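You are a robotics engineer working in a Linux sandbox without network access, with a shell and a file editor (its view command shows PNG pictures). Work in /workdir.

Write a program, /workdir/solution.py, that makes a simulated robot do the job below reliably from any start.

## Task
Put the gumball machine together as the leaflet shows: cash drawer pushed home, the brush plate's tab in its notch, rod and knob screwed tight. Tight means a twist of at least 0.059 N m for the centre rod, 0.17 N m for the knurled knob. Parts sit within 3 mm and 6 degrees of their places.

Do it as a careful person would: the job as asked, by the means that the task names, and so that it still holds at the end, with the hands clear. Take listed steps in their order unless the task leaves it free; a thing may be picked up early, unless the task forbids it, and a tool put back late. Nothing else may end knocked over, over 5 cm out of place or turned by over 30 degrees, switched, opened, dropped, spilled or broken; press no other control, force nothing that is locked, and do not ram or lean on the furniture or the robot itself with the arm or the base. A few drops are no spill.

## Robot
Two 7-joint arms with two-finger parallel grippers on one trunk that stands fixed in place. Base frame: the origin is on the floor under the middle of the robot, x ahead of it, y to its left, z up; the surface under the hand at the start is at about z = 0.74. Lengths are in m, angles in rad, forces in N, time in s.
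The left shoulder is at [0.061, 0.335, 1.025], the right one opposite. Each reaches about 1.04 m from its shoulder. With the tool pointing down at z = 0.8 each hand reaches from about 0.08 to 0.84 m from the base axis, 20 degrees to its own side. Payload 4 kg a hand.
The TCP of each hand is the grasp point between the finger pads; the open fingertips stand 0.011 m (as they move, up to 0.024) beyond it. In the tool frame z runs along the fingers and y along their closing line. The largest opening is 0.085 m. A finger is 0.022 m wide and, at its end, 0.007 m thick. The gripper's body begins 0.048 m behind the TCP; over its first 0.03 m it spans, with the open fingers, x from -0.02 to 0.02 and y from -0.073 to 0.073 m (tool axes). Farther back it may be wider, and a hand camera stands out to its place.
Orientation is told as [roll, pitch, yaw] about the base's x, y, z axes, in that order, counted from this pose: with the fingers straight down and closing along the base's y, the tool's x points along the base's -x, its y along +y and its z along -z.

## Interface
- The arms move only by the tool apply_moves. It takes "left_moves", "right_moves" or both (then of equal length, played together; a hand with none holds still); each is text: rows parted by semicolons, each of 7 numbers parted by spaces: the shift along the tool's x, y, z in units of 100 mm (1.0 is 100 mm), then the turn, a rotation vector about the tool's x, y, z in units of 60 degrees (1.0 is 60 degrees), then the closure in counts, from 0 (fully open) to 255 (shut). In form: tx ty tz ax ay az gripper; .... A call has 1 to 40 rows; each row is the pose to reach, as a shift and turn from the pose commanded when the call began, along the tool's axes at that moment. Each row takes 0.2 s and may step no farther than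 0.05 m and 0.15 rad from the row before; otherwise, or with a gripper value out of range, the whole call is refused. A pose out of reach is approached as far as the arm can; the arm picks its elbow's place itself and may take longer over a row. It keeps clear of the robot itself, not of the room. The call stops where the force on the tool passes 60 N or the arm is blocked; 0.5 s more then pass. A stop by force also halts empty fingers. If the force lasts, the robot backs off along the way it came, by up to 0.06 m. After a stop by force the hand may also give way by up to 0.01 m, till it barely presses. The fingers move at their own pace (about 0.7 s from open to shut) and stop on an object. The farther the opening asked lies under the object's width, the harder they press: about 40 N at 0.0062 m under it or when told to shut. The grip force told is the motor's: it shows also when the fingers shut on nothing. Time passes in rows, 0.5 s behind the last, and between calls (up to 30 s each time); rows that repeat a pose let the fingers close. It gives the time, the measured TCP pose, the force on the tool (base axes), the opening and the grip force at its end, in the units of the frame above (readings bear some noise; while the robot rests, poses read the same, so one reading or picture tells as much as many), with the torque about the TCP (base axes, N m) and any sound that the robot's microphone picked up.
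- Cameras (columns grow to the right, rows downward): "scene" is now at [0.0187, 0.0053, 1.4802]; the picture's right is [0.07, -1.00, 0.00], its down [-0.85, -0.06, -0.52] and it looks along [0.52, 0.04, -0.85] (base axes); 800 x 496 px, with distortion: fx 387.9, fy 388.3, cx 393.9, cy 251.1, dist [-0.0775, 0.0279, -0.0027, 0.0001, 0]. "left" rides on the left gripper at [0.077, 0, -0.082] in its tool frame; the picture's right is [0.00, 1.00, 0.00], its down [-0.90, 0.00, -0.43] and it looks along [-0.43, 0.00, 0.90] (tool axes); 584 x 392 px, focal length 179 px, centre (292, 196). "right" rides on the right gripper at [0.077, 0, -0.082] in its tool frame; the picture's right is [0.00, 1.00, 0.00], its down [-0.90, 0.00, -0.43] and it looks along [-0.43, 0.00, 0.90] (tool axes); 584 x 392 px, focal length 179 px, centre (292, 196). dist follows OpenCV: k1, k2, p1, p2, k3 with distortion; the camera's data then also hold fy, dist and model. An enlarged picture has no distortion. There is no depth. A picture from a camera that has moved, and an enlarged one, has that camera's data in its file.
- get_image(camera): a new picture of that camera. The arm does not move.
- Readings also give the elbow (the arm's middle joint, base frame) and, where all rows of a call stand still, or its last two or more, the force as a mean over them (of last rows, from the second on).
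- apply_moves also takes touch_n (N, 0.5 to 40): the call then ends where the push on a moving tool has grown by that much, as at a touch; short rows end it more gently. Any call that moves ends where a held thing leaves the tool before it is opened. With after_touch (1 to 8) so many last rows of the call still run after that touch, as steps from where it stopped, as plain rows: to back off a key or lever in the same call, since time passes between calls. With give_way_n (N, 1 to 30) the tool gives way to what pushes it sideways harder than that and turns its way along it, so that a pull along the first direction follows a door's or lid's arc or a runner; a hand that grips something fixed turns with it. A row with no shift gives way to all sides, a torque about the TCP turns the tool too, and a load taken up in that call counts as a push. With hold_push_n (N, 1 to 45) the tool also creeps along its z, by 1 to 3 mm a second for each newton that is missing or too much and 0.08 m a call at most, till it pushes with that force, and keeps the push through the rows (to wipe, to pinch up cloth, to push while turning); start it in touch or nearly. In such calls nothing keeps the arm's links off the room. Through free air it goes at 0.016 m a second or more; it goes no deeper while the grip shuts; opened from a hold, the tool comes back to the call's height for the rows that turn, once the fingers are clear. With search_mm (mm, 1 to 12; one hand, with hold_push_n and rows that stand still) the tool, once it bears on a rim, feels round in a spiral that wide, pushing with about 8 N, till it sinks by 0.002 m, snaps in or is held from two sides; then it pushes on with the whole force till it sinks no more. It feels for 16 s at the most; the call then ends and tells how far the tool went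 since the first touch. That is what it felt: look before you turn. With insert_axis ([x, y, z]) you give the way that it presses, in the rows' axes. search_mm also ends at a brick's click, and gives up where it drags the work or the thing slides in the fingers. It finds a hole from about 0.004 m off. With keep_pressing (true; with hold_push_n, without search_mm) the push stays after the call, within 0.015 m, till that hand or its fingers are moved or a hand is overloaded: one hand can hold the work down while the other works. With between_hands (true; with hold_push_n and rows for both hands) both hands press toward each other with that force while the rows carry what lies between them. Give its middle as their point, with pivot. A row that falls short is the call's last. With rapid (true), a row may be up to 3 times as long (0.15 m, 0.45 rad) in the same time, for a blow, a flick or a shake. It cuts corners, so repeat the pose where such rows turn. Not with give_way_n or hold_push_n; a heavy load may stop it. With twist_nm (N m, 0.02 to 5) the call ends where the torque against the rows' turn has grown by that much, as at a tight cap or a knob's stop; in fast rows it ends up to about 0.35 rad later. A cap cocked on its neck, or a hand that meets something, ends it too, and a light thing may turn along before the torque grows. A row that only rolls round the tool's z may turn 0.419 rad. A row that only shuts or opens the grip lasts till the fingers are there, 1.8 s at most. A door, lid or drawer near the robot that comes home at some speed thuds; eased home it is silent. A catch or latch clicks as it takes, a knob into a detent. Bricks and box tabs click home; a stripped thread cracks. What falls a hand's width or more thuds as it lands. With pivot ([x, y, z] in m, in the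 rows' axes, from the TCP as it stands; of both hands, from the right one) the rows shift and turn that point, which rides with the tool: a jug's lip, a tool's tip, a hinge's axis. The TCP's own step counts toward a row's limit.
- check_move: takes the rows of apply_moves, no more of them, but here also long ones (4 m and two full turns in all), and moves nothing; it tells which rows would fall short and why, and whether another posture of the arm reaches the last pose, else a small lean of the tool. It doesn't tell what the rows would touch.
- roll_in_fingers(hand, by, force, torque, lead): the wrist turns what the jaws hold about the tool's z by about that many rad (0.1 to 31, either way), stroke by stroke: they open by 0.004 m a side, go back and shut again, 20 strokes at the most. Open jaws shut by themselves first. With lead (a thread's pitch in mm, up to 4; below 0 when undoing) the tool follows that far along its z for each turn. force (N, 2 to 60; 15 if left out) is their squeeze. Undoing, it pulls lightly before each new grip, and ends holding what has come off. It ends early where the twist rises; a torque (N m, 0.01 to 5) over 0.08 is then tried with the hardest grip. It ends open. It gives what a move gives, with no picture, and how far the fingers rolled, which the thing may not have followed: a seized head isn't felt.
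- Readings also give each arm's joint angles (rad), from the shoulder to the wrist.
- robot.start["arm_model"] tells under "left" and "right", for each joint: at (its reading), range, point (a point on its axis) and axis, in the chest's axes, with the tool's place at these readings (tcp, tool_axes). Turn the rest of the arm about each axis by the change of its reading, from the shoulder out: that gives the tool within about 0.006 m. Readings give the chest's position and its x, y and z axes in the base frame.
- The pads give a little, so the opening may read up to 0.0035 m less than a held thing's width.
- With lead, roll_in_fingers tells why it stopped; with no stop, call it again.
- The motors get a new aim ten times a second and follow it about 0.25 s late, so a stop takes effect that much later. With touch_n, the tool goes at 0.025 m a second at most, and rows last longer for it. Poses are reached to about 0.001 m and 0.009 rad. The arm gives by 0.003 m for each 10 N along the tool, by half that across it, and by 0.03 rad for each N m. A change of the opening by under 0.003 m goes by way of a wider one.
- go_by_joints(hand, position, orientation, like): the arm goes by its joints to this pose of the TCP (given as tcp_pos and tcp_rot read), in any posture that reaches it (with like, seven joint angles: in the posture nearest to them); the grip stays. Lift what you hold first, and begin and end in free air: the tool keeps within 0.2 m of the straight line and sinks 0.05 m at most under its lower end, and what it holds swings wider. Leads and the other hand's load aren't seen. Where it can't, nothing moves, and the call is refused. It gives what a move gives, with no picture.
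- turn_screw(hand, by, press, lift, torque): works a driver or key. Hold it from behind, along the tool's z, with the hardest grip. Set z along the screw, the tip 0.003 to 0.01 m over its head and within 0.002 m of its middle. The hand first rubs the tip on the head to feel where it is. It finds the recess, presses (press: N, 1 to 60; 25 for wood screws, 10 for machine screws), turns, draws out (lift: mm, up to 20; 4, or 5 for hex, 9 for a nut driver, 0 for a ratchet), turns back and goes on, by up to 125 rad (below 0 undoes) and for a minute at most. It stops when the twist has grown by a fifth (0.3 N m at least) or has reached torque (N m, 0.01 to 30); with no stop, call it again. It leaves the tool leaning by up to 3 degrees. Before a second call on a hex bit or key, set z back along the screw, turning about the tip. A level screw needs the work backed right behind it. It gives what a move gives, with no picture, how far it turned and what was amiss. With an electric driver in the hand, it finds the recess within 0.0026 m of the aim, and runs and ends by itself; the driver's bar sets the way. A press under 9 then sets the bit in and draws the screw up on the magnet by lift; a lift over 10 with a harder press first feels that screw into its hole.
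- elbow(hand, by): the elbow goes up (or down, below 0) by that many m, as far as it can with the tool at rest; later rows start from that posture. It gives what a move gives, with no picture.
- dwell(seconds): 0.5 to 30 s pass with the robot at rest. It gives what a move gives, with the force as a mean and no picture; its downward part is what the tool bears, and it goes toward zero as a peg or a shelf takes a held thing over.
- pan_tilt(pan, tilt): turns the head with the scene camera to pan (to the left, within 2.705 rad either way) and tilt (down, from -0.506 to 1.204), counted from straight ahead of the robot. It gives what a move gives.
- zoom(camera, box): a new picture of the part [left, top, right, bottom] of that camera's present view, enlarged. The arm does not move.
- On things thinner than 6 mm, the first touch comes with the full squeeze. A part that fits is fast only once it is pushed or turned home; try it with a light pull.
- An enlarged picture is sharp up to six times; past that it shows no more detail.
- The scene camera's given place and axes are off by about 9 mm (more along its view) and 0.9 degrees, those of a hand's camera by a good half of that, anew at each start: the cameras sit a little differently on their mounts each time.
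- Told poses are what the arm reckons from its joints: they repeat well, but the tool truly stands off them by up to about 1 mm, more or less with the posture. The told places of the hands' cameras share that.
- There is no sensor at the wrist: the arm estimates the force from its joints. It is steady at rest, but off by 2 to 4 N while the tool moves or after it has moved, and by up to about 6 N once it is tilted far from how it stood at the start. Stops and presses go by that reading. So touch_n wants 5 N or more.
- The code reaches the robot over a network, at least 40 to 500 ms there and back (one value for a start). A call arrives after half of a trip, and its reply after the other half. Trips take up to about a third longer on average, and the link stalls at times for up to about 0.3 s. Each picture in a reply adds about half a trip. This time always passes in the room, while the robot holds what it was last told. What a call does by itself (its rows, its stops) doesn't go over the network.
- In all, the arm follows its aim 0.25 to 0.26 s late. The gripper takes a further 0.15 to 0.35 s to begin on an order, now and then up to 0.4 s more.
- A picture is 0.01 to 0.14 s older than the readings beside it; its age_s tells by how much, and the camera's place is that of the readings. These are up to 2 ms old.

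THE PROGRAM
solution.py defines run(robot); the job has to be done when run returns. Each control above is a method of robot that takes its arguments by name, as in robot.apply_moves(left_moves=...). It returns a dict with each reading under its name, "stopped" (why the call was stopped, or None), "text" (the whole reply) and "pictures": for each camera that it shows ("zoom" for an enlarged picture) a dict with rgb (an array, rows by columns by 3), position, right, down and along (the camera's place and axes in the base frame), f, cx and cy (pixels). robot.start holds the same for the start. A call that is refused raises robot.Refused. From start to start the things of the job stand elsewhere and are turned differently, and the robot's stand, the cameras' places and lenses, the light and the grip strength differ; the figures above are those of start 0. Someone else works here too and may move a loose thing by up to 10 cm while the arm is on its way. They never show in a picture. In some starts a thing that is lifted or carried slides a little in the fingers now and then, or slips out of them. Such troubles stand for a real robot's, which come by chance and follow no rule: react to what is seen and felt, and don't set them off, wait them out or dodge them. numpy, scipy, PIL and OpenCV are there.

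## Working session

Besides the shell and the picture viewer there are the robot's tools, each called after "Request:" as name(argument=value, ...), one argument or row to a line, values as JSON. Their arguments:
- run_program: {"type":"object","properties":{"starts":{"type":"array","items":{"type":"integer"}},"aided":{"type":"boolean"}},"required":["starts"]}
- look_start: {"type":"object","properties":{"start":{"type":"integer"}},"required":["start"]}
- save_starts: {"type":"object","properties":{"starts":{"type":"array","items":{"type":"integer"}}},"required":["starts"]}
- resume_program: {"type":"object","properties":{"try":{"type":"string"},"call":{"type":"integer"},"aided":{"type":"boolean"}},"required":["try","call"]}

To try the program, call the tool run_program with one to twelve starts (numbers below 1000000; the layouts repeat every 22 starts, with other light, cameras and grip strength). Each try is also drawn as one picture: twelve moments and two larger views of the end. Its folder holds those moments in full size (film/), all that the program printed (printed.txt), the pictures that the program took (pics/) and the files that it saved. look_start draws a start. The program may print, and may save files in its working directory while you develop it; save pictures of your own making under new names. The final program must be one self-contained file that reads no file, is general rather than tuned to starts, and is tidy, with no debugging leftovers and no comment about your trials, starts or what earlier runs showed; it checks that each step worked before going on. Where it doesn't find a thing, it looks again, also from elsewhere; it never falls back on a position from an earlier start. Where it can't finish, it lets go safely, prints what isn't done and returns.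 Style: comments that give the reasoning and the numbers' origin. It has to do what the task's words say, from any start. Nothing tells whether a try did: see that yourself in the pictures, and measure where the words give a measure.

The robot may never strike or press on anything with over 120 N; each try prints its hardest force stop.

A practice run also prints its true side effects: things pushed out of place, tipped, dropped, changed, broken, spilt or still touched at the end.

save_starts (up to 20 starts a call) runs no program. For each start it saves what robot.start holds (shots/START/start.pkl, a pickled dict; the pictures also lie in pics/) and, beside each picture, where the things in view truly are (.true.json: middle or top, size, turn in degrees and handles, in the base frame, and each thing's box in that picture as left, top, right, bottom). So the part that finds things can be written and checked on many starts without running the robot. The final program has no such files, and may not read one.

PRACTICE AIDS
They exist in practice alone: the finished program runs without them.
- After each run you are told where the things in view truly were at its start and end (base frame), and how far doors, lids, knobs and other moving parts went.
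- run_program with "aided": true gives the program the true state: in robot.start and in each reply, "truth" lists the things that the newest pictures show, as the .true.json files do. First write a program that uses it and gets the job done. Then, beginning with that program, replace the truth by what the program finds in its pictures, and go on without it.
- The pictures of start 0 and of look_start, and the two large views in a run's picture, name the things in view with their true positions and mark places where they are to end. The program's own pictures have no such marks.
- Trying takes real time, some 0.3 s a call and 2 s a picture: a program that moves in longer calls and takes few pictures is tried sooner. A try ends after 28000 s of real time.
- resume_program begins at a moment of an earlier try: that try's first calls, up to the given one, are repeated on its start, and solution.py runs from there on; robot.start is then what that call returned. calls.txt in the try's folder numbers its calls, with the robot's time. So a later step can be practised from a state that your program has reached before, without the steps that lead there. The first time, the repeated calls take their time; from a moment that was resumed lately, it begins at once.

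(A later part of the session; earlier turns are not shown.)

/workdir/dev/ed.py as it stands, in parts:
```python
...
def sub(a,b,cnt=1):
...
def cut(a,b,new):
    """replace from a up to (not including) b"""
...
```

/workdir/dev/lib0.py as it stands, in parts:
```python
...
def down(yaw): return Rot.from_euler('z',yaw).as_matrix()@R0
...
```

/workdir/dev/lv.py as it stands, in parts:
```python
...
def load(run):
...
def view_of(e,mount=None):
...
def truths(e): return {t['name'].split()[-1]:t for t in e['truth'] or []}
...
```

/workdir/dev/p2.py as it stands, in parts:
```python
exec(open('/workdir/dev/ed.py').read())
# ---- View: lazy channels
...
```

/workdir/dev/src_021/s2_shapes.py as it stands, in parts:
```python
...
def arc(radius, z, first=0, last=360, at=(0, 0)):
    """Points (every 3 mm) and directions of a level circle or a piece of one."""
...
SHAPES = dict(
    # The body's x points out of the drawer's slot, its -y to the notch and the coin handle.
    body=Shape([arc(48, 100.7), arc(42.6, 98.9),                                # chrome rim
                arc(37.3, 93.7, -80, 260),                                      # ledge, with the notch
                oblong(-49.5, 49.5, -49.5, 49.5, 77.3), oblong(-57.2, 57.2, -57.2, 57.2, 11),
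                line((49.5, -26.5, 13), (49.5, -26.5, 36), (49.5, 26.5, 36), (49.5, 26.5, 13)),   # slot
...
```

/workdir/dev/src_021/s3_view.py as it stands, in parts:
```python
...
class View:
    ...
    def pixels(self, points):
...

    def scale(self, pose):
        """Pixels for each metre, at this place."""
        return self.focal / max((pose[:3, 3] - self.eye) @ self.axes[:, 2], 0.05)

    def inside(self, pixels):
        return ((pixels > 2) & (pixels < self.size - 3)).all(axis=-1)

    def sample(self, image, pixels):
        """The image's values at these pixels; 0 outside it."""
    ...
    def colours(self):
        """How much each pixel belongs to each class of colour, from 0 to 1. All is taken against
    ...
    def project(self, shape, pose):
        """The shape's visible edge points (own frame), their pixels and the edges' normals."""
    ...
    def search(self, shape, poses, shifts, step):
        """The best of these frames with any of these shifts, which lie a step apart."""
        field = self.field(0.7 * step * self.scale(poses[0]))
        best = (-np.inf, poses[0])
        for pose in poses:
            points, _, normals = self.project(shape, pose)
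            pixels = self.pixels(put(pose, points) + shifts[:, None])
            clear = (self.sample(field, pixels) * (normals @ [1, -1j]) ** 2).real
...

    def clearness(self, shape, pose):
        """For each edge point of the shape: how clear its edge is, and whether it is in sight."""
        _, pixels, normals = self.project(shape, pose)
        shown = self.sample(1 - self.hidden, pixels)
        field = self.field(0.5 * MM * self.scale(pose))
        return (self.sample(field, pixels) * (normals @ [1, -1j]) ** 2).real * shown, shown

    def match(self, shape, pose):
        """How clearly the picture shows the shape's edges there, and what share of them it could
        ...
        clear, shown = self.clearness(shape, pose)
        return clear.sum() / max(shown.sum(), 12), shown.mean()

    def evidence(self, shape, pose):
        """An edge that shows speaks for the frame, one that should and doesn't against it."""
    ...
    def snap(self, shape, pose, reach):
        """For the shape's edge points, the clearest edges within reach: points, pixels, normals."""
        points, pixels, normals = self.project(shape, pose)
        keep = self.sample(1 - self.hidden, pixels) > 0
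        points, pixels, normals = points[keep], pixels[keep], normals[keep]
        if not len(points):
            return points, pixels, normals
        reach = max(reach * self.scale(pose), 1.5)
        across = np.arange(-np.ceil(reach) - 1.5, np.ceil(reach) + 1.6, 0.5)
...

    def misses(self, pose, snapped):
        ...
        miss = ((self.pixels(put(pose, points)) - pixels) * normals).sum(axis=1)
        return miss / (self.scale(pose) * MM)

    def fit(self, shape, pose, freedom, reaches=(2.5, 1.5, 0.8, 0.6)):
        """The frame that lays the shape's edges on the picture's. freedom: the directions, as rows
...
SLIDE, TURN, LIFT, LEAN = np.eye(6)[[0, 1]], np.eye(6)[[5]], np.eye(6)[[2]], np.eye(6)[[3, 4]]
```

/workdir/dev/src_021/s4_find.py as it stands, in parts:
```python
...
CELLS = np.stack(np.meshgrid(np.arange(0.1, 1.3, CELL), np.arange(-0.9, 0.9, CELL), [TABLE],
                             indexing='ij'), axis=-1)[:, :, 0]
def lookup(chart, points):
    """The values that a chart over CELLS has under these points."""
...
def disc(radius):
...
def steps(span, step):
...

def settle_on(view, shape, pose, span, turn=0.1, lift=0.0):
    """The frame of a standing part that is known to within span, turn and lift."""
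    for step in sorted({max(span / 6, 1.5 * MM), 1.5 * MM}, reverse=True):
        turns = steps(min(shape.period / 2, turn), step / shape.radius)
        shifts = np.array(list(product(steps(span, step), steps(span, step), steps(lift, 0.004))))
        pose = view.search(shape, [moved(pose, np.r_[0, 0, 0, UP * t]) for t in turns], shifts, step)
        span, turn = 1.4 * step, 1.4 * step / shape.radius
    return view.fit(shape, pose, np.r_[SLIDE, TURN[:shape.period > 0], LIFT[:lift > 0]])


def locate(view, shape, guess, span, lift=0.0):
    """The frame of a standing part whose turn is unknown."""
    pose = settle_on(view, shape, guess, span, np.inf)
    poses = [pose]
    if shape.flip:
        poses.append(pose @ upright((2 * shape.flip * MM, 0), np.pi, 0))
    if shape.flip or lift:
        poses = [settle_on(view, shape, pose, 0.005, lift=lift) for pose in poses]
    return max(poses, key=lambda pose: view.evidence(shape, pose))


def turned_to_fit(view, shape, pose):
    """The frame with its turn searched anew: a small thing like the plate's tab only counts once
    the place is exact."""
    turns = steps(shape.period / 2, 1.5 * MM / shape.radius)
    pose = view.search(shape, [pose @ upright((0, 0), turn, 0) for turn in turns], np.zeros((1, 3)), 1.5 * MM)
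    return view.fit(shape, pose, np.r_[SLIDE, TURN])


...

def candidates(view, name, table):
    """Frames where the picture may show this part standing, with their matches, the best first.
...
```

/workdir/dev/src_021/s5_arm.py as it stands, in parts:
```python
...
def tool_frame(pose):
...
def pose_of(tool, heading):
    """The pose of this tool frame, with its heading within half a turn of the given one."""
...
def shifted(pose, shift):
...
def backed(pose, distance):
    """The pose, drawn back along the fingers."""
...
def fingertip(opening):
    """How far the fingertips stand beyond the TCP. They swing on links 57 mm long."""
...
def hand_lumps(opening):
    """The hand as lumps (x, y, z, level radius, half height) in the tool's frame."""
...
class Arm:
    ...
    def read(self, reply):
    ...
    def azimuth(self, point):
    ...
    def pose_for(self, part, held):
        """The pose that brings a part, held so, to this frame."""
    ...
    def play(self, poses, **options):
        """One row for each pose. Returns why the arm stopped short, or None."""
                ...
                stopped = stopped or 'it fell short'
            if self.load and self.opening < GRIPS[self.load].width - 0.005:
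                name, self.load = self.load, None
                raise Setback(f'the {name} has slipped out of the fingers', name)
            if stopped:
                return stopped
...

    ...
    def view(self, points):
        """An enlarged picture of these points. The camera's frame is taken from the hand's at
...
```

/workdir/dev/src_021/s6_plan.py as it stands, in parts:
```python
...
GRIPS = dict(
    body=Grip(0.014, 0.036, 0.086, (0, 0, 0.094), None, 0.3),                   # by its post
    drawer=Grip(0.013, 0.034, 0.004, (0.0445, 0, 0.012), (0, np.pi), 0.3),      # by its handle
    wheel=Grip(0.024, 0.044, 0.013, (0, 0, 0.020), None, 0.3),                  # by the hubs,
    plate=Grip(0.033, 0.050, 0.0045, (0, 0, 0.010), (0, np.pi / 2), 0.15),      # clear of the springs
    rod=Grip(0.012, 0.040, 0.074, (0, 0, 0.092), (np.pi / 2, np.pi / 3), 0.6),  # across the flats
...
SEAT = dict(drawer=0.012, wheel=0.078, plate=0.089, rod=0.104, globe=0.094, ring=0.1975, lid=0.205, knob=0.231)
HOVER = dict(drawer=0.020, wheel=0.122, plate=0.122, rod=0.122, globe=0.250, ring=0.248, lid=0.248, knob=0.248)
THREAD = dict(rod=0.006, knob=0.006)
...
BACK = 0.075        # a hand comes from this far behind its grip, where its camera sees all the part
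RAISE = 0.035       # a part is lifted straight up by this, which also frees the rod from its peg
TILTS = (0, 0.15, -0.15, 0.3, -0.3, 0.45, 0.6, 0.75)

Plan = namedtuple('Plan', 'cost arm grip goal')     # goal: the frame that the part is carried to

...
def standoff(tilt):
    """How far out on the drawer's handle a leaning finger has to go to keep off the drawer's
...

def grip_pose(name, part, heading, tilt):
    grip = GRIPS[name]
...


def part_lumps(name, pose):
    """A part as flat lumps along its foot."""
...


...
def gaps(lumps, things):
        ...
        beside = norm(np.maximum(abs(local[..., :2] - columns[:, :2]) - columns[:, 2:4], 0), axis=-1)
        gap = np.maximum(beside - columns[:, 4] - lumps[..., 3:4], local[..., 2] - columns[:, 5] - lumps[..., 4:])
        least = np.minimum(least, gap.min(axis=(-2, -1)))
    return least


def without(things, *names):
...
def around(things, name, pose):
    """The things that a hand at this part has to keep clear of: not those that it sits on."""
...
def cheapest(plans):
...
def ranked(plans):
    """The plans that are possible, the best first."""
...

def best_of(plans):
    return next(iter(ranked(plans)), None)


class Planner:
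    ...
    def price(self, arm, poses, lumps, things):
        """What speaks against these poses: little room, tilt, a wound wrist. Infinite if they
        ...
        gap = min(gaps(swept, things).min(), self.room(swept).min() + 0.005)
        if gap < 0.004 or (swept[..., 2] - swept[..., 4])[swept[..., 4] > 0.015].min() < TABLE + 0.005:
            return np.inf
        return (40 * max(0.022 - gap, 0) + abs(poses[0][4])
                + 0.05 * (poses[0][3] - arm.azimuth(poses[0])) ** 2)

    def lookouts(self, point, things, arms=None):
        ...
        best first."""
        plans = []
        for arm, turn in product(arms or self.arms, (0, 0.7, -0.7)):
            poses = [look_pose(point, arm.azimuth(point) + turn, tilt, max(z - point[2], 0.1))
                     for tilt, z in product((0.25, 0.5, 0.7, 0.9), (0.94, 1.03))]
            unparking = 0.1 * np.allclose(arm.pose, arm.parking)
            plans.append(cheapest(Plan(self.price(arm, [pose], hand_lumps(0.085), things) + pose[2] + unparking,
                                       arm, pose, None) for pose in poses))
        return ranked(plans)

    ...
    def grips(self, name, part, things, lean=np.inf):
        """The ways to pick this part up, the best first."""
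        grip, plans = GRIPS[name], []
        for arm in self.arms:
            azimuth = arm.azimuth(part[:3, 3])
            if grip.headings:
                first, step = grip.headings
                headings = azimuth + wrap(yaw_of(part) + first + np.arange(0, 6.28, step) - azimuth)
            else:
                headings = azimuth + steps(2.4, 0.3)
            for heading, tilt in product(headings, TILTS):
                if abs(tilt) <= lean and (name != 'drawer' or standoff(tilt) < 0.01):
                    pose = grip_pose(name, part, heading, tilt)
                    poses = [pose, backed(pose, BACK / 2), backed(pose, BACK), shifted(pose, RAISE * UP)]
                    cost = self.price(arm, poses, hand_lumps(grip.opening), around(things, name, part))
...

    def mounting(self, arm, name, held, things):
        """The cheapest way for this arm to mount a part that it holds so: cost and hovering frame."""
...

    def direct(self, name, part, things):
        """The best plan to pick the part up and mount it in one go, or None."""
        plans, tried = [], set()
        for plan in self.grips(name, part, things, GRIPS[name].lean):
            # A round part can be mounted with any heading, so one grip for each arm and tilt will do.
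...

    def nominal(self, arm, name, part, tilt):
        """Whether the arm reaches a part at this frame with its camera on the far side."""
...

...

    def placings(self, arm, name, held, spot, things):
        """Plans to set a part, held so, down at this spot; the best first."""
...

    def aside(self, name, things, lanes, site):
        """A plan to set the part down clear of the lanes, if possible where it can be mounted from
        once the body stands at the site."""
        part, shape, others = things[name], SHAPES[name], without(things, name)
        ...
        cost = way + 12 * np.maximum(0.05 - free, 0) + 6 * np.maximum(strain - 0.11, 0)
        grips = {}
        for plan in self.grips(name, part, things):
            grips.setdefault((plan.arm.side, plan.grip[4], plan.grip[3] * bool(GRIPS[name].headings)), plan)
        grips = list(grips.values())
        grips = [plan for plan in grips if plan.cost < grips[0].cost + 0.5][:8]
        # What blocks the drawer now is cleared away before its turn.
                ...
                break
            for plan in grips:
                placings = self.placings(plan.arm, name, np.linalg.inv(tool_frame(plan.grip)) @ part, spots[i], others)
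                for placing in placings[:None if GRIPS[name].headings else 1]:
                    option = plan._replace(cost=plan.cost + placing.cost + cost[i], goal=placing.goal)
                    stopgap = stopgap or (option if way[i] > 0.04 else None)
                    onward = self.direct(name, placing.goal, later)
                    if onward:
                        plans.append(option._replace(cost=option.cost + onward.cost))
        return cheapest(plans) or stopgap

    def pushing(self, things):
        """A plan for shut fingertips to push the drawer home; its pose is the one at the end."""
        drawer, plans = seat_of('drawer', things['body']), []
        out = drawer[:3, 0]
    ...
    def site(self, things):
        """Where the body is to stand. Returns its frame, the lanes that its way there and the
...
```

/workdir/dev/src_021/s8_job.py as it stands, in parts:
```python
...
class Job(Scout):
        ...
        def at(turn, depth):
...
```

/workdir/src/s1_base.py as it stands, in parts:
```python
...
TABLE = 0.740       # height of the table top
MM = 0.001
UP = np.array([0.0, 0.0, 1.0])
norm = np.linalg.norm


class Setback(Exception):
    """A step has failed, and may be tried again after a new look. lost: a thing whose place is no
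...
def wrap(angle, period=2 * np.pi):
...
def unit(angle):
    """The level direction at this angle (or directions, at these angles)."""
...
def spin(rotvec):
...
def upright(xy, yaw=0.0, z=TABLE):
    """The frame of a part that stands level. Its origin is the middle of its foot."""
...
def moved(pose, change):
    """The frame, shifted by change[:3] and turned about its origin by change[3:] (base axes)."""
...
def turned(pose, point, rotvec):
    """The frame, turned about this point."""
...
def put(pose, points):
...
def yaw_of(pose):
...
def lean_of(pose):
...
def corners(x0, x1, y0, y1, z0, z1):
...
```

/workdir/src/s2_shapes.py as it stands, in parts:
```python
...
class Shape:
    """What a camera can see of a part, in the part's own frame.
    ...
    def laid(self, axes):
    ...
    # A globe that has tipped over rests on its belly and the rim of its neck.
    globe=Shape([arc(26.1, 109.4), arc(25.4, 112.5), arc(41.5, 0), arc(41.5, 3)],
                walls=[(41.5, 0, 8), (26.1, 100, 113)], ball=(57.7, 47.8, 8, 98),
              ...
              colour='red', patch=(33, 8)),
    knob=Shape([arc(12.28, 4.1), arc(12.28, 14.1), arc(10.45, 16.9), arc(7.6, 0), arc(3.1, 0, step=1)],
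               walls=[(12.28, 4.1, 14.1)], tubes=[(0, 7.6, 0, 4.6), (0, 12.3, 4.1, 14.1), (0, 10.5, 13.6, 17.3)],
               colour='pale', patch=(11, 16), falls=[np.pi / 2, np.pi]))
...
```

View /workdir/pics/m1.png

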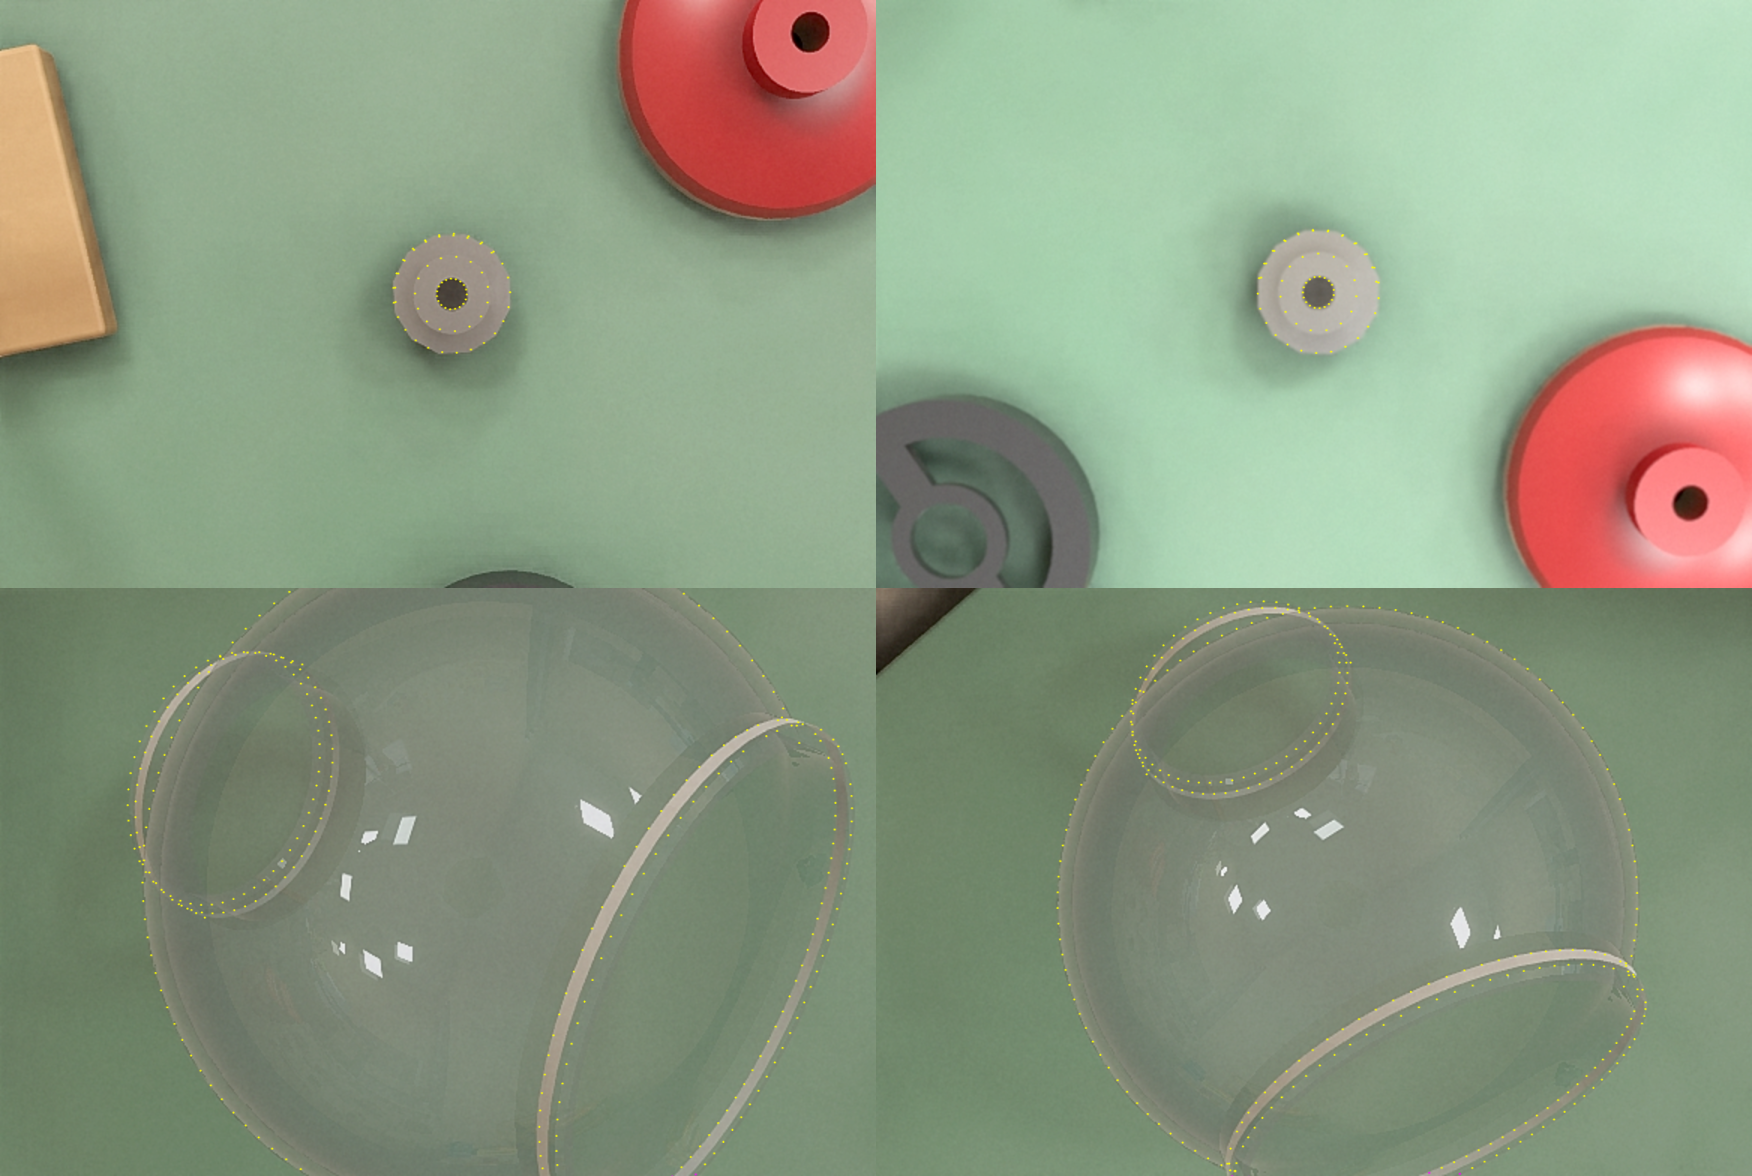

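```bash
cd /workdir; python3 - <<'E'
exec(open('/workdir/dev/ed.py').read())
sub('arc(7.6, 0), arc(3.1, 0, step=1)','arc(8, 0), arc(3.15, 0, step=1)')
sub('(0, 7.6, 0, 4.6)','(0, 8, 0, 4.6)')
sub('arc(41.5, 0), arc(41.5, 3)','arc(41.6, 1), arc(41.6, 3)')
E
cat > dev/v4.py <<'E'
exec(open('/workdir/dev/lv.py').read())
np.set_printoptions(precision=2,linewidth=220)
items=[]
for r in ('021_start22','021_start23','021_start29','021_start32'):
    L=load(r)
    for n,e in L.items():
        for nm,m,T in e.get('fits',[]):
            if nm=='globe' and e.get('why') in ('grasp','look_in_hand','check','sight'):
                v,pic=view_of(e); items.append((r,n,e['why'],v,T))
S=SHAPES['globe']
def prof(v,T,rs,zs):
    return np.array([[v.match(Shape([arc(r,z,step=2)],tubes=[(0,.1,0,1)]),T)[0] for r in rs] for z in zs])
rs=np.arange(21,28,.5); zs=np.arange(106,115,.5)
rs2=np.arange(38,44,.5); zs2=np.arange(-1,7,1.)
A=0;B=0
for r,n,why,v,T in items:
    ms=[v.match(Shape([a],tubes=[(0,.1,0,1)]),T)[0] for a in (arc(26.1,109.4),arc(25.4,112.5),arc(41.6,1),arc(41.6,3))]
    ball=Shape([arc(1,0)],ball=S.ball); 
    print(r,n,why,np.array(ms),'ball %.2f'%v.match(ball,T)[0],'all %.2f'%v.match(S,T)[0])
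    A=A+prof(v,T,rs,zs)/len(items); B=B+prof(v,T,rs2,zs2)/len(items)
print(rs);print(np.c_[zs,A]); print(rs2); print(np.c_[zs2,B])
E
python3 dev/v4.py
```

```text
021_start22 209 grasp [0.26 0.35 0.24 0.33] ball 0.59 all 0.40
021_start22 216 look_in_hand [0.83 0.18 0.08 0.27] ball 0.62 all 0.38
021_start22 225 check [0.22 0.3  0.3  0.28] ball 0.60 all 0.39
021_start22 240 sight [0.15 0.19 0.34 0.3 ] ball 0.49 all 0.34
021_start23 216 grasp [0.13 0.43 0.27 0.27] ball 0.61 all 0.39
021_start23 223 look_in_hand [0.67 0.31 0.14 0.2 ] ball 0.57 all 0.37
021_start23 232 check [0.13 0.27 0.29 0.21] ball 0.61 all 0.36
021_start23 247 sight [0.13 0.24 0.26 0.22] ball 0.51 all 0.32
021_start23 256 sight [0.25 0.24 0.28 0.23] ball 0.45 all 0.32
021_start23 265 sight [0.14 0.24 0.3  0.28] ball 0.49 all 0.33
021_start29 256 grasp [0.32 0.52 0.21 0.17] ball 0.53 all 0.37
021_start29 263 look_in_hand [0.32 0.31 0.11 0.23] ball 0.68 all 0.33
021_start29 273 grasp [0.41 0.38 0.14 0.18] ball 0.52 all 0.34
021_start29 280 look_in_hand [0.66 0.33 0.29 0.06] ball 0.71 all 0.37
021_start29 289 check [0.17 0.26 0.34 0.27] ball 0.55 all 0.36
021_start29 304 sight [0.11 0.18 0.31 0.26] ball 0.50 all 0.33
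021_start32 326 grasp [0.54 0.21 0.19 0.24] ball 0.76 all 0.44
021_start32 333 look_in_hand [0.49 0.33 0.29 0.22] ball 0.70 all 0.40
021_start32 343 grasp [0.14 0.45 0.26 0.22] ball 0.75 all 0.42
021_start32 350 look_in_hand [0.64 0.22 0.15 0.22] ball 0.50 all 0.34
021_start32 359 check [0.29 0.37 0.34 0.29] ball 0.70 all 0.45
021_start32 374 sight [0.12 0.2  0.24 0.18] ball 0.53 all 0.30
[21.  21.5 22.  22.5 23.  23.5 24.  24.5 25.  25.5 26.  26.5 27.  27.5]
[[106.     0.13   0.14   0.18   0.16   0.11   0.15   0.16   0.16   0.24   0.25   0.23   0.29   0.28   0.2 ]
 [106.5    0.12   0.13   0.18   0.16   0.12   0.15   0.16   0.15   0.24   0.24   0.26   0.33   0.27   0.2 ]
 [107.     0.11   0.13   0.17   0.15   0.13   0.15   0.16   0.16   0.24   0.25   0.28   0.38   0.22   0.21]
 [107.5    0.1    0.13   0.16   0.16   0.13   0.15   0.16   0.16   0.23   0.25   0.34   0.37   0.22   0.21]
 [108.     0.09   0.13   0.16   0.16   0.13   0.15   0.16   0.17   0.21   0.28   0.38   0.33   0.27   0.18]
 [108.5    0.08   0.11   0.15   0.16   0.14   0.15   0.16   0.19   0.19   0.31   0.37   0.33   0.29   0.12]
 [109.     0.07   0.1    0.14   0.16   0.15   0.16   0.18   0.19   0.19   0.33   0.34   0.37   0.26   0.11]
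 [109.5    0.07   0.09   0.13   0.17   0.16   0.17   0.18   0.2    0.18   0.36   0.3    0.37   0.23   0.11]
 [110.     0.07   0.08   0.12   0.17   0.17   0.17   0.21   0.19   0.18   0.36   0.29   0.37   0.21   0.1 ]
 [110.5    0.07   0.08   0.11   0.16   0.19   0.2    0.21   0.17   0.22   0.34   0.31   0.35   0.17   0.09]
 [111.     0.07   0.07   0.09   0.15   0.22   0.23   0.19   0.17   0.25   0.28   0.37   0.3    0.15   0.09]
 [111.5    0.07   0.07   0.09   0.14   0.27   0.25   0.16   0.21   0.23   0.28   0.4    0.23   0.15   0.09]
 [112.     0.06   0.07   0.08   0.13   0.3    0.26   0.16   0.21   0.23   0.3    0.36   0.18   0.15   0.1 ]
 [112.5    0.06   0.06   0.09   0.12   0.34   0.28   0.15   0.21   0.26   0.28   0.3    0.16   0.14   0.11]
 [113.     0.06   0.06   0.08   0.12   0.37   0.28   0.14   0.22   0.28   0.24   0.27   0.15   0.14   0.12]
 [113.5    0.06   0.06   0.07   0.14   0.4    0.25   0.16   0.23   0.26   0.22   0.24   0.14   0.14   0.13]
 [114.     0.06   0.05   0.07   0.18   0.4    0.23   0.19   0.22   0.24   0.2    0.2    0.13   0.14   0.13]
 [114.5    0.06   0.05   0.09   0.21   0.36   0.24   0.2    0.22   0.24   0.18   0.19   0.12   0.13   0.14]]
[38.  38.5 39.  39.5 40.  40.5 41.  41.5 42.  42.5 43.  43.5]
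[[-1.    0.19  0.22  0.48  0.43  0.29  0.24  0.3   0.27  0.23  0.23  0.23  0.26]
 [ 0.    0.18  0.28  0.53  0.38  0.25  0.25  0.32  0.25  0.23  0.23  0.23  0.29]
 [ 1.    0.19  0.36  0.53  0.3   0.24  0.28  0.31  0.25  0.24  0.21  0.26  0.32]
 [ 2.    0.23  0.41  0.46  0.25  0.27  0.29  0.29  0.27  0.21  0.2   0.31  0.31]
 [ 3.    0.29  0.41  0.39  0.25  0.3   0.28  0.3   0.26  0.17  0.28  0.32  0.29]
 [ 4.    0.33  0.38  0.35  0.28  0.31  0.29  0.3   0.21  0.21  0.32  0.3   0.28]
 [ 5.    0.33  0.33  0.33  0.31  0.31  0.29  0.26  0.21  0.26  0.3   0.3   0.27]
 [ 6.    0.31  0.31  0.34  0.32  0.31  0.27  0.23  0.24  0.26  0.3   0.3   0.23]]
```

```bash
cd /workdir; cat > dev/v5.py <<'E'
exec(open('/workdir/dev/lv.py').read())
np.set_printoptions(precision=2,linewidth=220)
items=[]
for r in ('021_start22','021_start23','021_start29','021_start32'):
    L=load(r)
    for n,e in L.items():
        for nm,m,T in e.get('fits',[]):
            if nm=='globe' and e.get('why') in ('grasp','look_in_hand','check','sight'):
                v,pic=view_of(e); items.append((r,n,e['why'],v,T,truths(e).get('globe')))
L=load('024_start23')
kw=dict(walls=[(41.5, 0, 8), (26.1, 100, 113)], ball=(57.7, 47.8, 8, 98),falls=[2.16])
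V=dict(old=[arc(26.1,109.4),arc(25.4,112.5)],a=[arc(26.1,109.4),arc(25.4,112.5),arc(39,.3)],b=[arc(26.1,109.4),arc(26.1,111.5),arc(23,113),arc(39,.3)],c=[arc(26.1,109.4),arc(26.1,111.5),arc(23,113),arc(39,.3),arc(41.6,3,step=5)],d=[arc(26.1,111.5),arc(23,113),arc(39,.3)])
for k,ed in V.items():
    S=Shape(ed,**kw); ms=[];er=[]
    for r,n,why,v,T,t in items:
        U=settle_on(v,S,moved(T,np.r_[.002,-.002,0,0,0,0]),.006); ms.append(v.match(S,U)[0]); er.append(norm(U[:2,3]-t['centre'][:2])*1000)
    print(k,'match',np.mean(ms).round(2),np.min(ms).round(2),'err',np.mean(er).round(2),np.max(er).round(2))
    for n in (116,119):
        e=L[n]; v,pic=view_of(e,np.array([-2.2,-0.5,9.9,-5.6,-2.3,3.7])*MM); c=truths(e)['globe']['centre']
        Ts=[upright(c,y)@S.rests[1] for y in np.arange(0,6.28,.05)]
        T=v.search(S,Ts,np.array(list(product(steps(.012,.003),steps(.012,.003),[0]))),.003)
        T=v.fit(S,T,np.eye(6)); U=settle_on(v,S,upright(c),.02); print('   ',T[:3,3]*1000,lean_of(T).round(3),np.round(v.match(S,T),2),v.evidence(S,T).round(),'standing',np.round(v.match(S,U),2),v.evidence(S,U).round())
E
python3 dev/v5.py
```

```text
old match 0.49 0.35 err 0.63 1.45
    [717.72 500.84 828.63] 2.178 [0.22 0.72] -4.0 standing [0.13 0.83] -22.0
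    [686.85 430.9  825.  ] 2.166 [0.52 0.99] 55.0 standing [0.23 0.97] -5.0
a match 0.5 0.42 err 0.63 1.51
    [687.69 432.9  822.14] 2.189 [0.39 0.81] 33.0 standing [0.12 0.88] -35.0
    [687.61 432.73 822.77] 2.187 [0.37 0.93] 30.0 standing [0.16 0.98] -26.0
b match 0.49 0.41 err 0.64 1.49
    [687.69 432.97 822.49] 2.19 [0.41 0.84] 44.0 standing [0.11 0.89] -43.0
    [687.52 432.77 822.98] 2.188 [0.37 0.94] 38.0 standing [0.12 0.95] -43.0
c match 0.45 0.3 err 0.64 1.49
    [688.27 432.98 827.05] 2.202 [0.43 0.83] 55.0 standing [0.1  0.86] -54.0
    [687.14 431.52 824.85] 2.176 [0.47 0.91] 75.0 standing [0.11 0.96] -55.0
d match 0.53 0.44 err 0.63 1.5
    [686.81 430.97 824.87] 2.167 [0.48 0.8 ] 49.0 standing [0.14 0.88] -30.0
    [687.53 432.7  823.19] 2.191 [0.35 0.93] 26.0 standing [0.15 0.98] -30.0
```

```bash
cd /workdir; cat > /tmp/e2.py <<'E'
exec(open('/workdir/dev/ed.py').read())
sub('''Shape([arc(26.1, 109.4), arc(25.4, 112.5), arc(41.6, 1), arc(41.6, 3)],''','''Shape([arc(26.1, 111.5), arc(23, 113), arc(39, 0.3)],''')
# ---- view
cut('''    def scale(self, pose):''','''    def inside(''','''    def scale(self, pose, points):
        """Pixels for each metre, at these points of a part."""
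        middle = put(pose, points.sum(axis=0) / max(len(points), 1))
        return self.focal / max((middle - self.eye) @ self.axes[:, 2], 0.04)

''')
sub('''        field = self.field(0.7 * step * self.scale(poses[0]))
        best = (-np.inf, poses[0])
        for pose in poses:
            points, _, normals = self.project(shape, pose)
''','''        best, field = (-np.inf, poses[0]), None
        for pose in poses:
            points, _, normals = self.project(shape, pose)
            if field is None:
                field = self.field(0.7 * step * self.scale(pose, points))
''')
sub('''        _, pixels, normals = self.project(shape, pose)
        shown = self.sample(1 - self.hidden, pixels)
        field = self.field(0.5 * MM * self.scale(pose))
''','''        points, pixels, normals = self.project(shape, pose)
        shown = self.sample(1 - self.hidden, pixels)
        field = self.field(0.5 * MM * self.scale(pose, points))
''')
sub('''        return clear.sum() / max(shown.sum(), 12), shown.mean()''','''        return clear.sum() / max(shown.sum(), 12) / shape.faint, shown.mean()''')
sub('''reach * self.scale(pose), 1.5)''','''reach * self.scale(pose, points), 1.5)''')
sub('''miss / (self.scale(pose) * MM)''','''miss / (self.scale(pose, points) * MM)''')
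# ---- find
cut('def settle_on(','def locate(','''def settle_on(view, shape, pose, span, turn=0.1, lift=0.0):
    """The frame of a part that is known to within span, turn and lift. Its lean stays."""
    period, radius = shape.period, shape.radius
    if abs(pose[2, 2]) < np.cos(TIPPED):
        period, radius = 2 * np.pi, max(radius, shape.height / 2)
    for step in sorted({max(min(span / 6, radius / 4), 1.5 * MM), 1.5 * MM}, reverse=True):
        poses = [turned(pose, put(pose, shape.middle), t * UP) for t in steps(min(period / 2, turn), step / radius)]
        shifts = np.array(list(product(steps(span, step), steps(span, step), steps(lift, 0.004))))
        pose = view.search(shape, poses, shifts, step)
        span, turn = 1.4 * step, 1.4 * step / radius
    return view.fit(shape, pose, np.r_[SLIDE, TURN[:period > 0], LIFT[:lift > 0]])


def loosened(view, shape, pose):
    """The frame with any height and lean, if the picture speaks for that: the part may rest on
    something, or be caught on its way down."""
    middle = put(pose, shape.middle)
    leans = [np.zeros(3), *(lean * unit(way) for lean in steps(0.4, 0.1)[5:] for way in np.arange(12) * np.pi / 6)]
    ray = (view.eye - middle) / (view.eye - middle)[2]
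    shifts = np.array([[x, y, 0] + z * ray for x, y, z in
                       product(steps(0.003, 0.0015), steps(0.003, 0.0015), steps(0.008, 0.004) + 0.004)])
    starts = (pose, view.search(shape, [turned(pose, middle, lean) for lean in leans], shifts, 0.0015))
    free = max((view.fit(shape, start, np.eye(6)) for start in starts), key=lambda free: view.evidence(shape, free))
    differs = free[:3, 2] @ pose[:3, 2] < np.cos(LEVEL) or put(free, shape.middle)[2] - middle[2] > 0.002
    return free if differs and view.evidence(shape, free) > 1.1 * max(view.evidence(shape, pose), 0) + 2 else pose


''')
sub('''"""The frame of a standing part whose turn is unknown."""''','''"""The frame of a part whose turn is unknown."""''')
sub('''def turned_to_fit(''','''def locate_fallen(view, shape, ground, span):
    """The frame of a part that lies in an unknown way on about this piece of ground."""
    return max((loosened(view, shape, locate(view, shape, ground @ rest, span)) for rest in shape.rests),
               key=lambda pose: view.evidence(shape, pose))


def turned_to_fit(''')
cut('def candidates(',None,'''def candidates(view, name, table, rest):
    """Frames where the picture may show this part resting so, with their matches. Patches of the
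    part's colour and size are proposed, and the edges decide."""
    shape = SHAPES[name]
    radius, height = np.array(shape.patch) * MM
    height = put(rest, height * UP)[2]
    raised = CELLS + height * UP
    behind = view.eye + (raised - view.eye) * (view.eye[2] - TABLE) / (view.eye[2] - TABLE - height)
    colour = view.sample(view.colours[shape.colour] * (1 - view.hidden), view.pixels(raised))
    colour = (colour * lookup(table.backdrop, behind)).astype(np.float32)
    inner, outer = (cv2.filter2D(colour, -1, disc(r) / disc(r).sum()) for r in (radius, 1.6 * radius))
    score = cv2.GaussianBlur(inner - 0.6 * outer, (0, 0), 1)
    peaks = np.argwhere((score == cv2.dilate(score, disc(0.7 * radius)))
                        & (score > max(0.3 * score.max(), 0.05)))
    found = []
    for i, j in sorted(peaks, key=lambda at: -score[at[0], at[1]])[:3 if shape.period else 7]:
        span = 0.036 if name == 'rod' else max(0.5 * shape.radius, 0.01)
        pose = locate(view, shape, upright(CELLS[i, j]) @ rest, span)
        found.append((view.match(shape, pose)[0], pose))
    return found
''')
sub('''norm = np.linalg.norm
''','''LEVEL = 0.045       # a part that leans less counts as level: under half of the 6 degrees allowed
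TIPPED = 0.6        # one that leans more has tipped over
norm = np.linalg.norm
''')
# ---- arm
sub('''            if self.load and self.opening < GRIPS[self.load].width - 0.005:
                name, self.load = self.load, None
                raise Setback(f'the {name} has slipped out of the fingers', name)
''','''            if self.load and 'left the tool' in (stopped or ''):
                self.read(self.robot.dwell(seconds=1))      # the fingers close on what is left
            if self.load and self.opening < GRIPS[self.load].width / 3:
                name, self.load = self.load, None
                raise Setback(f'the {name} has slipped out of the fingers', name, self.tool @ self.held)
''')
# ---- planner
cut('def grip_pose(','def part_lumps(','''def grip_pose(name, part, heading, tilt, beside=np.inf):
    """The pose that grips a standing part. The pads are 22 mm wide, so a tilt lowers one of their
    corners. That one is kept at its height, and brought toward the middle of the contact. The
    other stays within beside of the part's axis."""
    grip, slope = GRIPS[name], abs(tilt)
    height = grip.low + 0.011 * np.sin(slope)
    x, ahead = 0, min(0.009 * np.sin(slope), beside - 0.011 * np.cos(slope))
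    if name == 'drawer':
        x, ahead = grip.point[0] + standoff(tilt), (grip.point[2] - height) * np.tan(slope)
    tips = put(part, np.array([x, 0, height])) + np.sign(tilt) * ahead * unit(heading)
    return backed(np.r_[tips, heading, tilt, 0], fingertip(grip.width))


def grip_poses(name, part, azimuth, lean):
    """The poses that grip a part as it is, tilted against its axis by lean at the most."""
    grip, shape, fall = GRIPS[name], SHAPES[name], lean_of(part)
    if fall > np.pi - TIPPED:       # on its head, it is gripped as though that were its foot
        part = turned(part, put(part, shape.middle), np.pi * part[:3, 1])
    headings = azimuth - yaw_of(part) + steps(2.4, 0.3)
    if TIPPED < lean_of(part):
        headings = np.arctan2(part[2, 1], part[2, 0]) + np.array([0, np.pi])
    elif grip.headings:
        headings = grip.headings[0] + np.arange(0, 6.28, grip.headings[1])
    # A part that has tipped over is gripped so that the hand clears the table before and after
    # it has turned the part by a quarter.
    tilts, beside = (SLANTS, shape.radius - 0.0015) if fall > TIPPED else (TILTS, np.inf)
    return [pose_of(part @ tool_frame(grip_pose(name, np.eye(4), heading, tilt, beside)), azimuth)
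            for heading, tilt in product(headings, tilts)
            if abs(tilt) <= lean and (name != 'drawer' or standoff(tilt) < 0.01)]


def rise_of(name, part):
    """How far a part is lifted straight up. One that has tipped over needs room to swing."""
    return RAISE + GRIPS[name].point[2] * (lean_of(part) > TIPPED)


''')
sub('''TILTS = (0, 0.15, -0.15, 0.3, -0.3, 0.45, 0.6, 0.75)
''','''TILTS = (0, 0.15, -0.15, 0.3, -0.3, 0.45, 0.6, 0.75)
SLANTS = (0.65, -0.65, 0.92, -0.92, 1.12, -1.12)
''')
sub('''        gap = np.maximum(beside - columns[:, 4] - lumps[..., 3:4], local[..., 2] - columns[:, 5] - lumps[..., 4:])
''','''        beyond = np.maximum(local[..., 2] - columns[:, 5], -local[..., 2])
        gap = np.maximum(beside - columns[:, 4] - lumps[..., 3:4], beyond - lumps[..., 4:])
''')
sub('''        if gap < 0.004 or (swept[..., 2] - swept[..., 4])[swept[..., 4] > 0.015].min() < TABLE + 0.005:
            return np.inf
        return (40 * max(0.022 - gap, 0) + abs(poses[0][4])
''','''        # The fingers may come near the table, the rest of the hand may not.
        over = swept[..., 2] - swept[..., 4] - TABLE - 0.005 * (swept[..., 4] > 0.015)
        if gap < 0.004 or over[swept[..., 4] > 0].min() < 0:
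            return np.inf
        return (40 * max(0.022 - gap, 0) + abs(poses[0][4]) + 2 * abs(poses[0][5])
''')
cut('''        grip, plans = GRIPS[name], []
        for arm in self.arms:
            azimuth''','''    def mounting(''','''        grip, plans = GRIPS[name], []
        lumps = np.r_[hand_lumps(grip.opening), hand_lumps(grip.width)]
        for arm in self.arms:
            for pose in grip_poses(name, part, arm.azimuth(part[:3, 3]), lean):
                poses = [pose, backed(pose, BACK / 2), backed(pose, BACK), shifted(pose, rise_of(name, part) * UP)]
                cost = self.price(arm, poses, lumps, around(things, name, part))
                # With a finger between its springs, the plate has little play.
                cost += 0.7 * (name == 'plate' and abs(wrap(pose[3] - yaw_of(part), np.pi)) < 0.1)
                plans.append(Plan(cost, arm, pose, None))
        return ranked(plans)

''')
cut('''        plans, tried = [], set()
        for plan in self.grips(name''','''    def nominal(''','''        plans = []
        # A round part can be mounted with any heading, so one grip for each arm and tilt will do.
        for plan in distinct(self.grips(name, part, things, GRIPS[name].lean), name in ('drawer', 'plate')):
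            cost, goal = self.mounting(plan.arm, name, np.linalg.inv(tool_frame(plan.grip)) @ part, things)
            plans.append(plan._replace(cost=plan.cost + cost, goal=goal))
        return best_of(plans)

''')
sub('''def best_of(plans):''','''def distinct(plans, by_heading):
    """The first of these plans for each arm and tilt, and for each heading too if asked."""
    firsts = {}
    for plan in plans:
        firsts.setdefault((plan.arm.side, round(plan.grip[4], 2), round(plan.grip[3], 2) * by_heading), plan)
    return list(firsts.values())


def best_of(plans):''')
cut('''    def placings(self''','''    def aside(''','''    def placings(self, arm, name, held, spot, things, axes):
        """Plans to set a part, held so, down at this spot, leaning as with these axes; the best
        first."""
        rest, plans = SHAPES[name].laid(axes), []
        unturned = arm.pose_for(upright(spot) @ rest, held)[3]
        for turn in (0, 0.6, -0.6, 1.2, -1.2, 1.8, -1.8, 2.4, -2.4):
            goal = upright(spot, arm.azimuth(spot) + turn - unturned) @ rest
            pose = arm.pose_for(goal, held)
            poses = [pose, backed(pose, BACK), shifted(pose, RAISE * UP)]
            plans.append(Plan(self.price(arm, poses, hand_lumps(GRIPS[name].opening), things), arm, pose, goal))
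        return ranked(plans)

    def refuge(self, arm, things, taken):
        """A plan to be rid of the held part, as it was and near where it came from, but not at
        the places taken."""
        name, others = arm.load, without(things, arm.load)
        axes = things[name][:3, :3] if lean_of(things[name]) > TIPPED else np.eye(3)
        spots, free = self.spots(name, others)
        for place in taken:
            free[norm(spots - place, axis=1) < 0.12] = 0
        cost = norm(spots - things[name][:3, 3], axis=1) + 12 * np.maximum(0.05 - free, 0)
        plans = (best_of(self.placings(arm, name, arm.held, spots[i], others, axes))
                 for i in np.argsort(cost) if free[i] > 0.012)
        return next(filter(None, plans), None)

''')
sub('''        """A plan to set the part down clear of the lanes, if possible where it can be mounted from
        once the body stands at the site."""''','''        """A plan to stand the part clear of the lanes, if possible where it can be mounted from
        once the body is at the site. A part on its head is laid on its side first."""''')
cut('''        grips = {}
        for plan in self.grips(name, part, things):''','''        grips = [plan for plan in grips if''','''        grips = distinct(self.grips(name, part, things), bool(GRIPS[name].headings))
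''')
cut('''            for plan in grips:
                placings =''','''        return cheapest(plans) or stopgap''','''            for plan in grips:
                tool, axes, on_head = tool_frame(plan.grip), np.eye(3), lean_of(part) > np.pi - TIPPED
                if on_head:
                    axes = spin(-np.sign(plan.grip[4]) * np.pi / 2 * tool[:3, 1]) @ part[:3, :3]
                placings = self.placings(plan.arm, name, np.linalg.inv(tool) @ part, spots[i], others, axes)
                for placing in placings[:None if GRIPS[name].headings or on_head else 1]:
                    option = plan._replace(cost=plan.cost + placing.cost + cost[i], goal=placing.goal)
                    stopgap = stopgap or (option if way[i] > 0.04 and not on_head else None)
                    onward = (best_of(self.grips(name, placing.goal, later)) if on_head
                              else self.direct(name, placing.goal, later))
                    if onward:
                        plans.append(option._replace(cost=option.cost + onward.cost))
''')
sub("HOVER = dict(drawer=0.020, wheel=0.122, plate=0.122, rod=0.122,","HOVER = dict(drawer=0.020, wheel=0.122, plate=0.122, rod=0.150,")
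E
python3 /tmp/e2.py; grep -n "yaw_of\|def pose_of" src/s6_plan.py | head -20
```

```text
68:    headings = azimuth - yaw_of(part) + steps(2.4, 0.3)
220:                cost += 0.7 * (name == 'plate' and abs(wrap(pose[3] - yaw_of(part), np.pi)) < 0.1)
342:            pose = grip_pose('drawer', drawer, azimuth + wrap(yaw_of(drawer) + side - azimuth), tilt)
355:            held = np.linalg.inv(tool_frame(grip_pose('drawer', drawer, yaw_of(drawer) + side, tilt))) @ drawer
```

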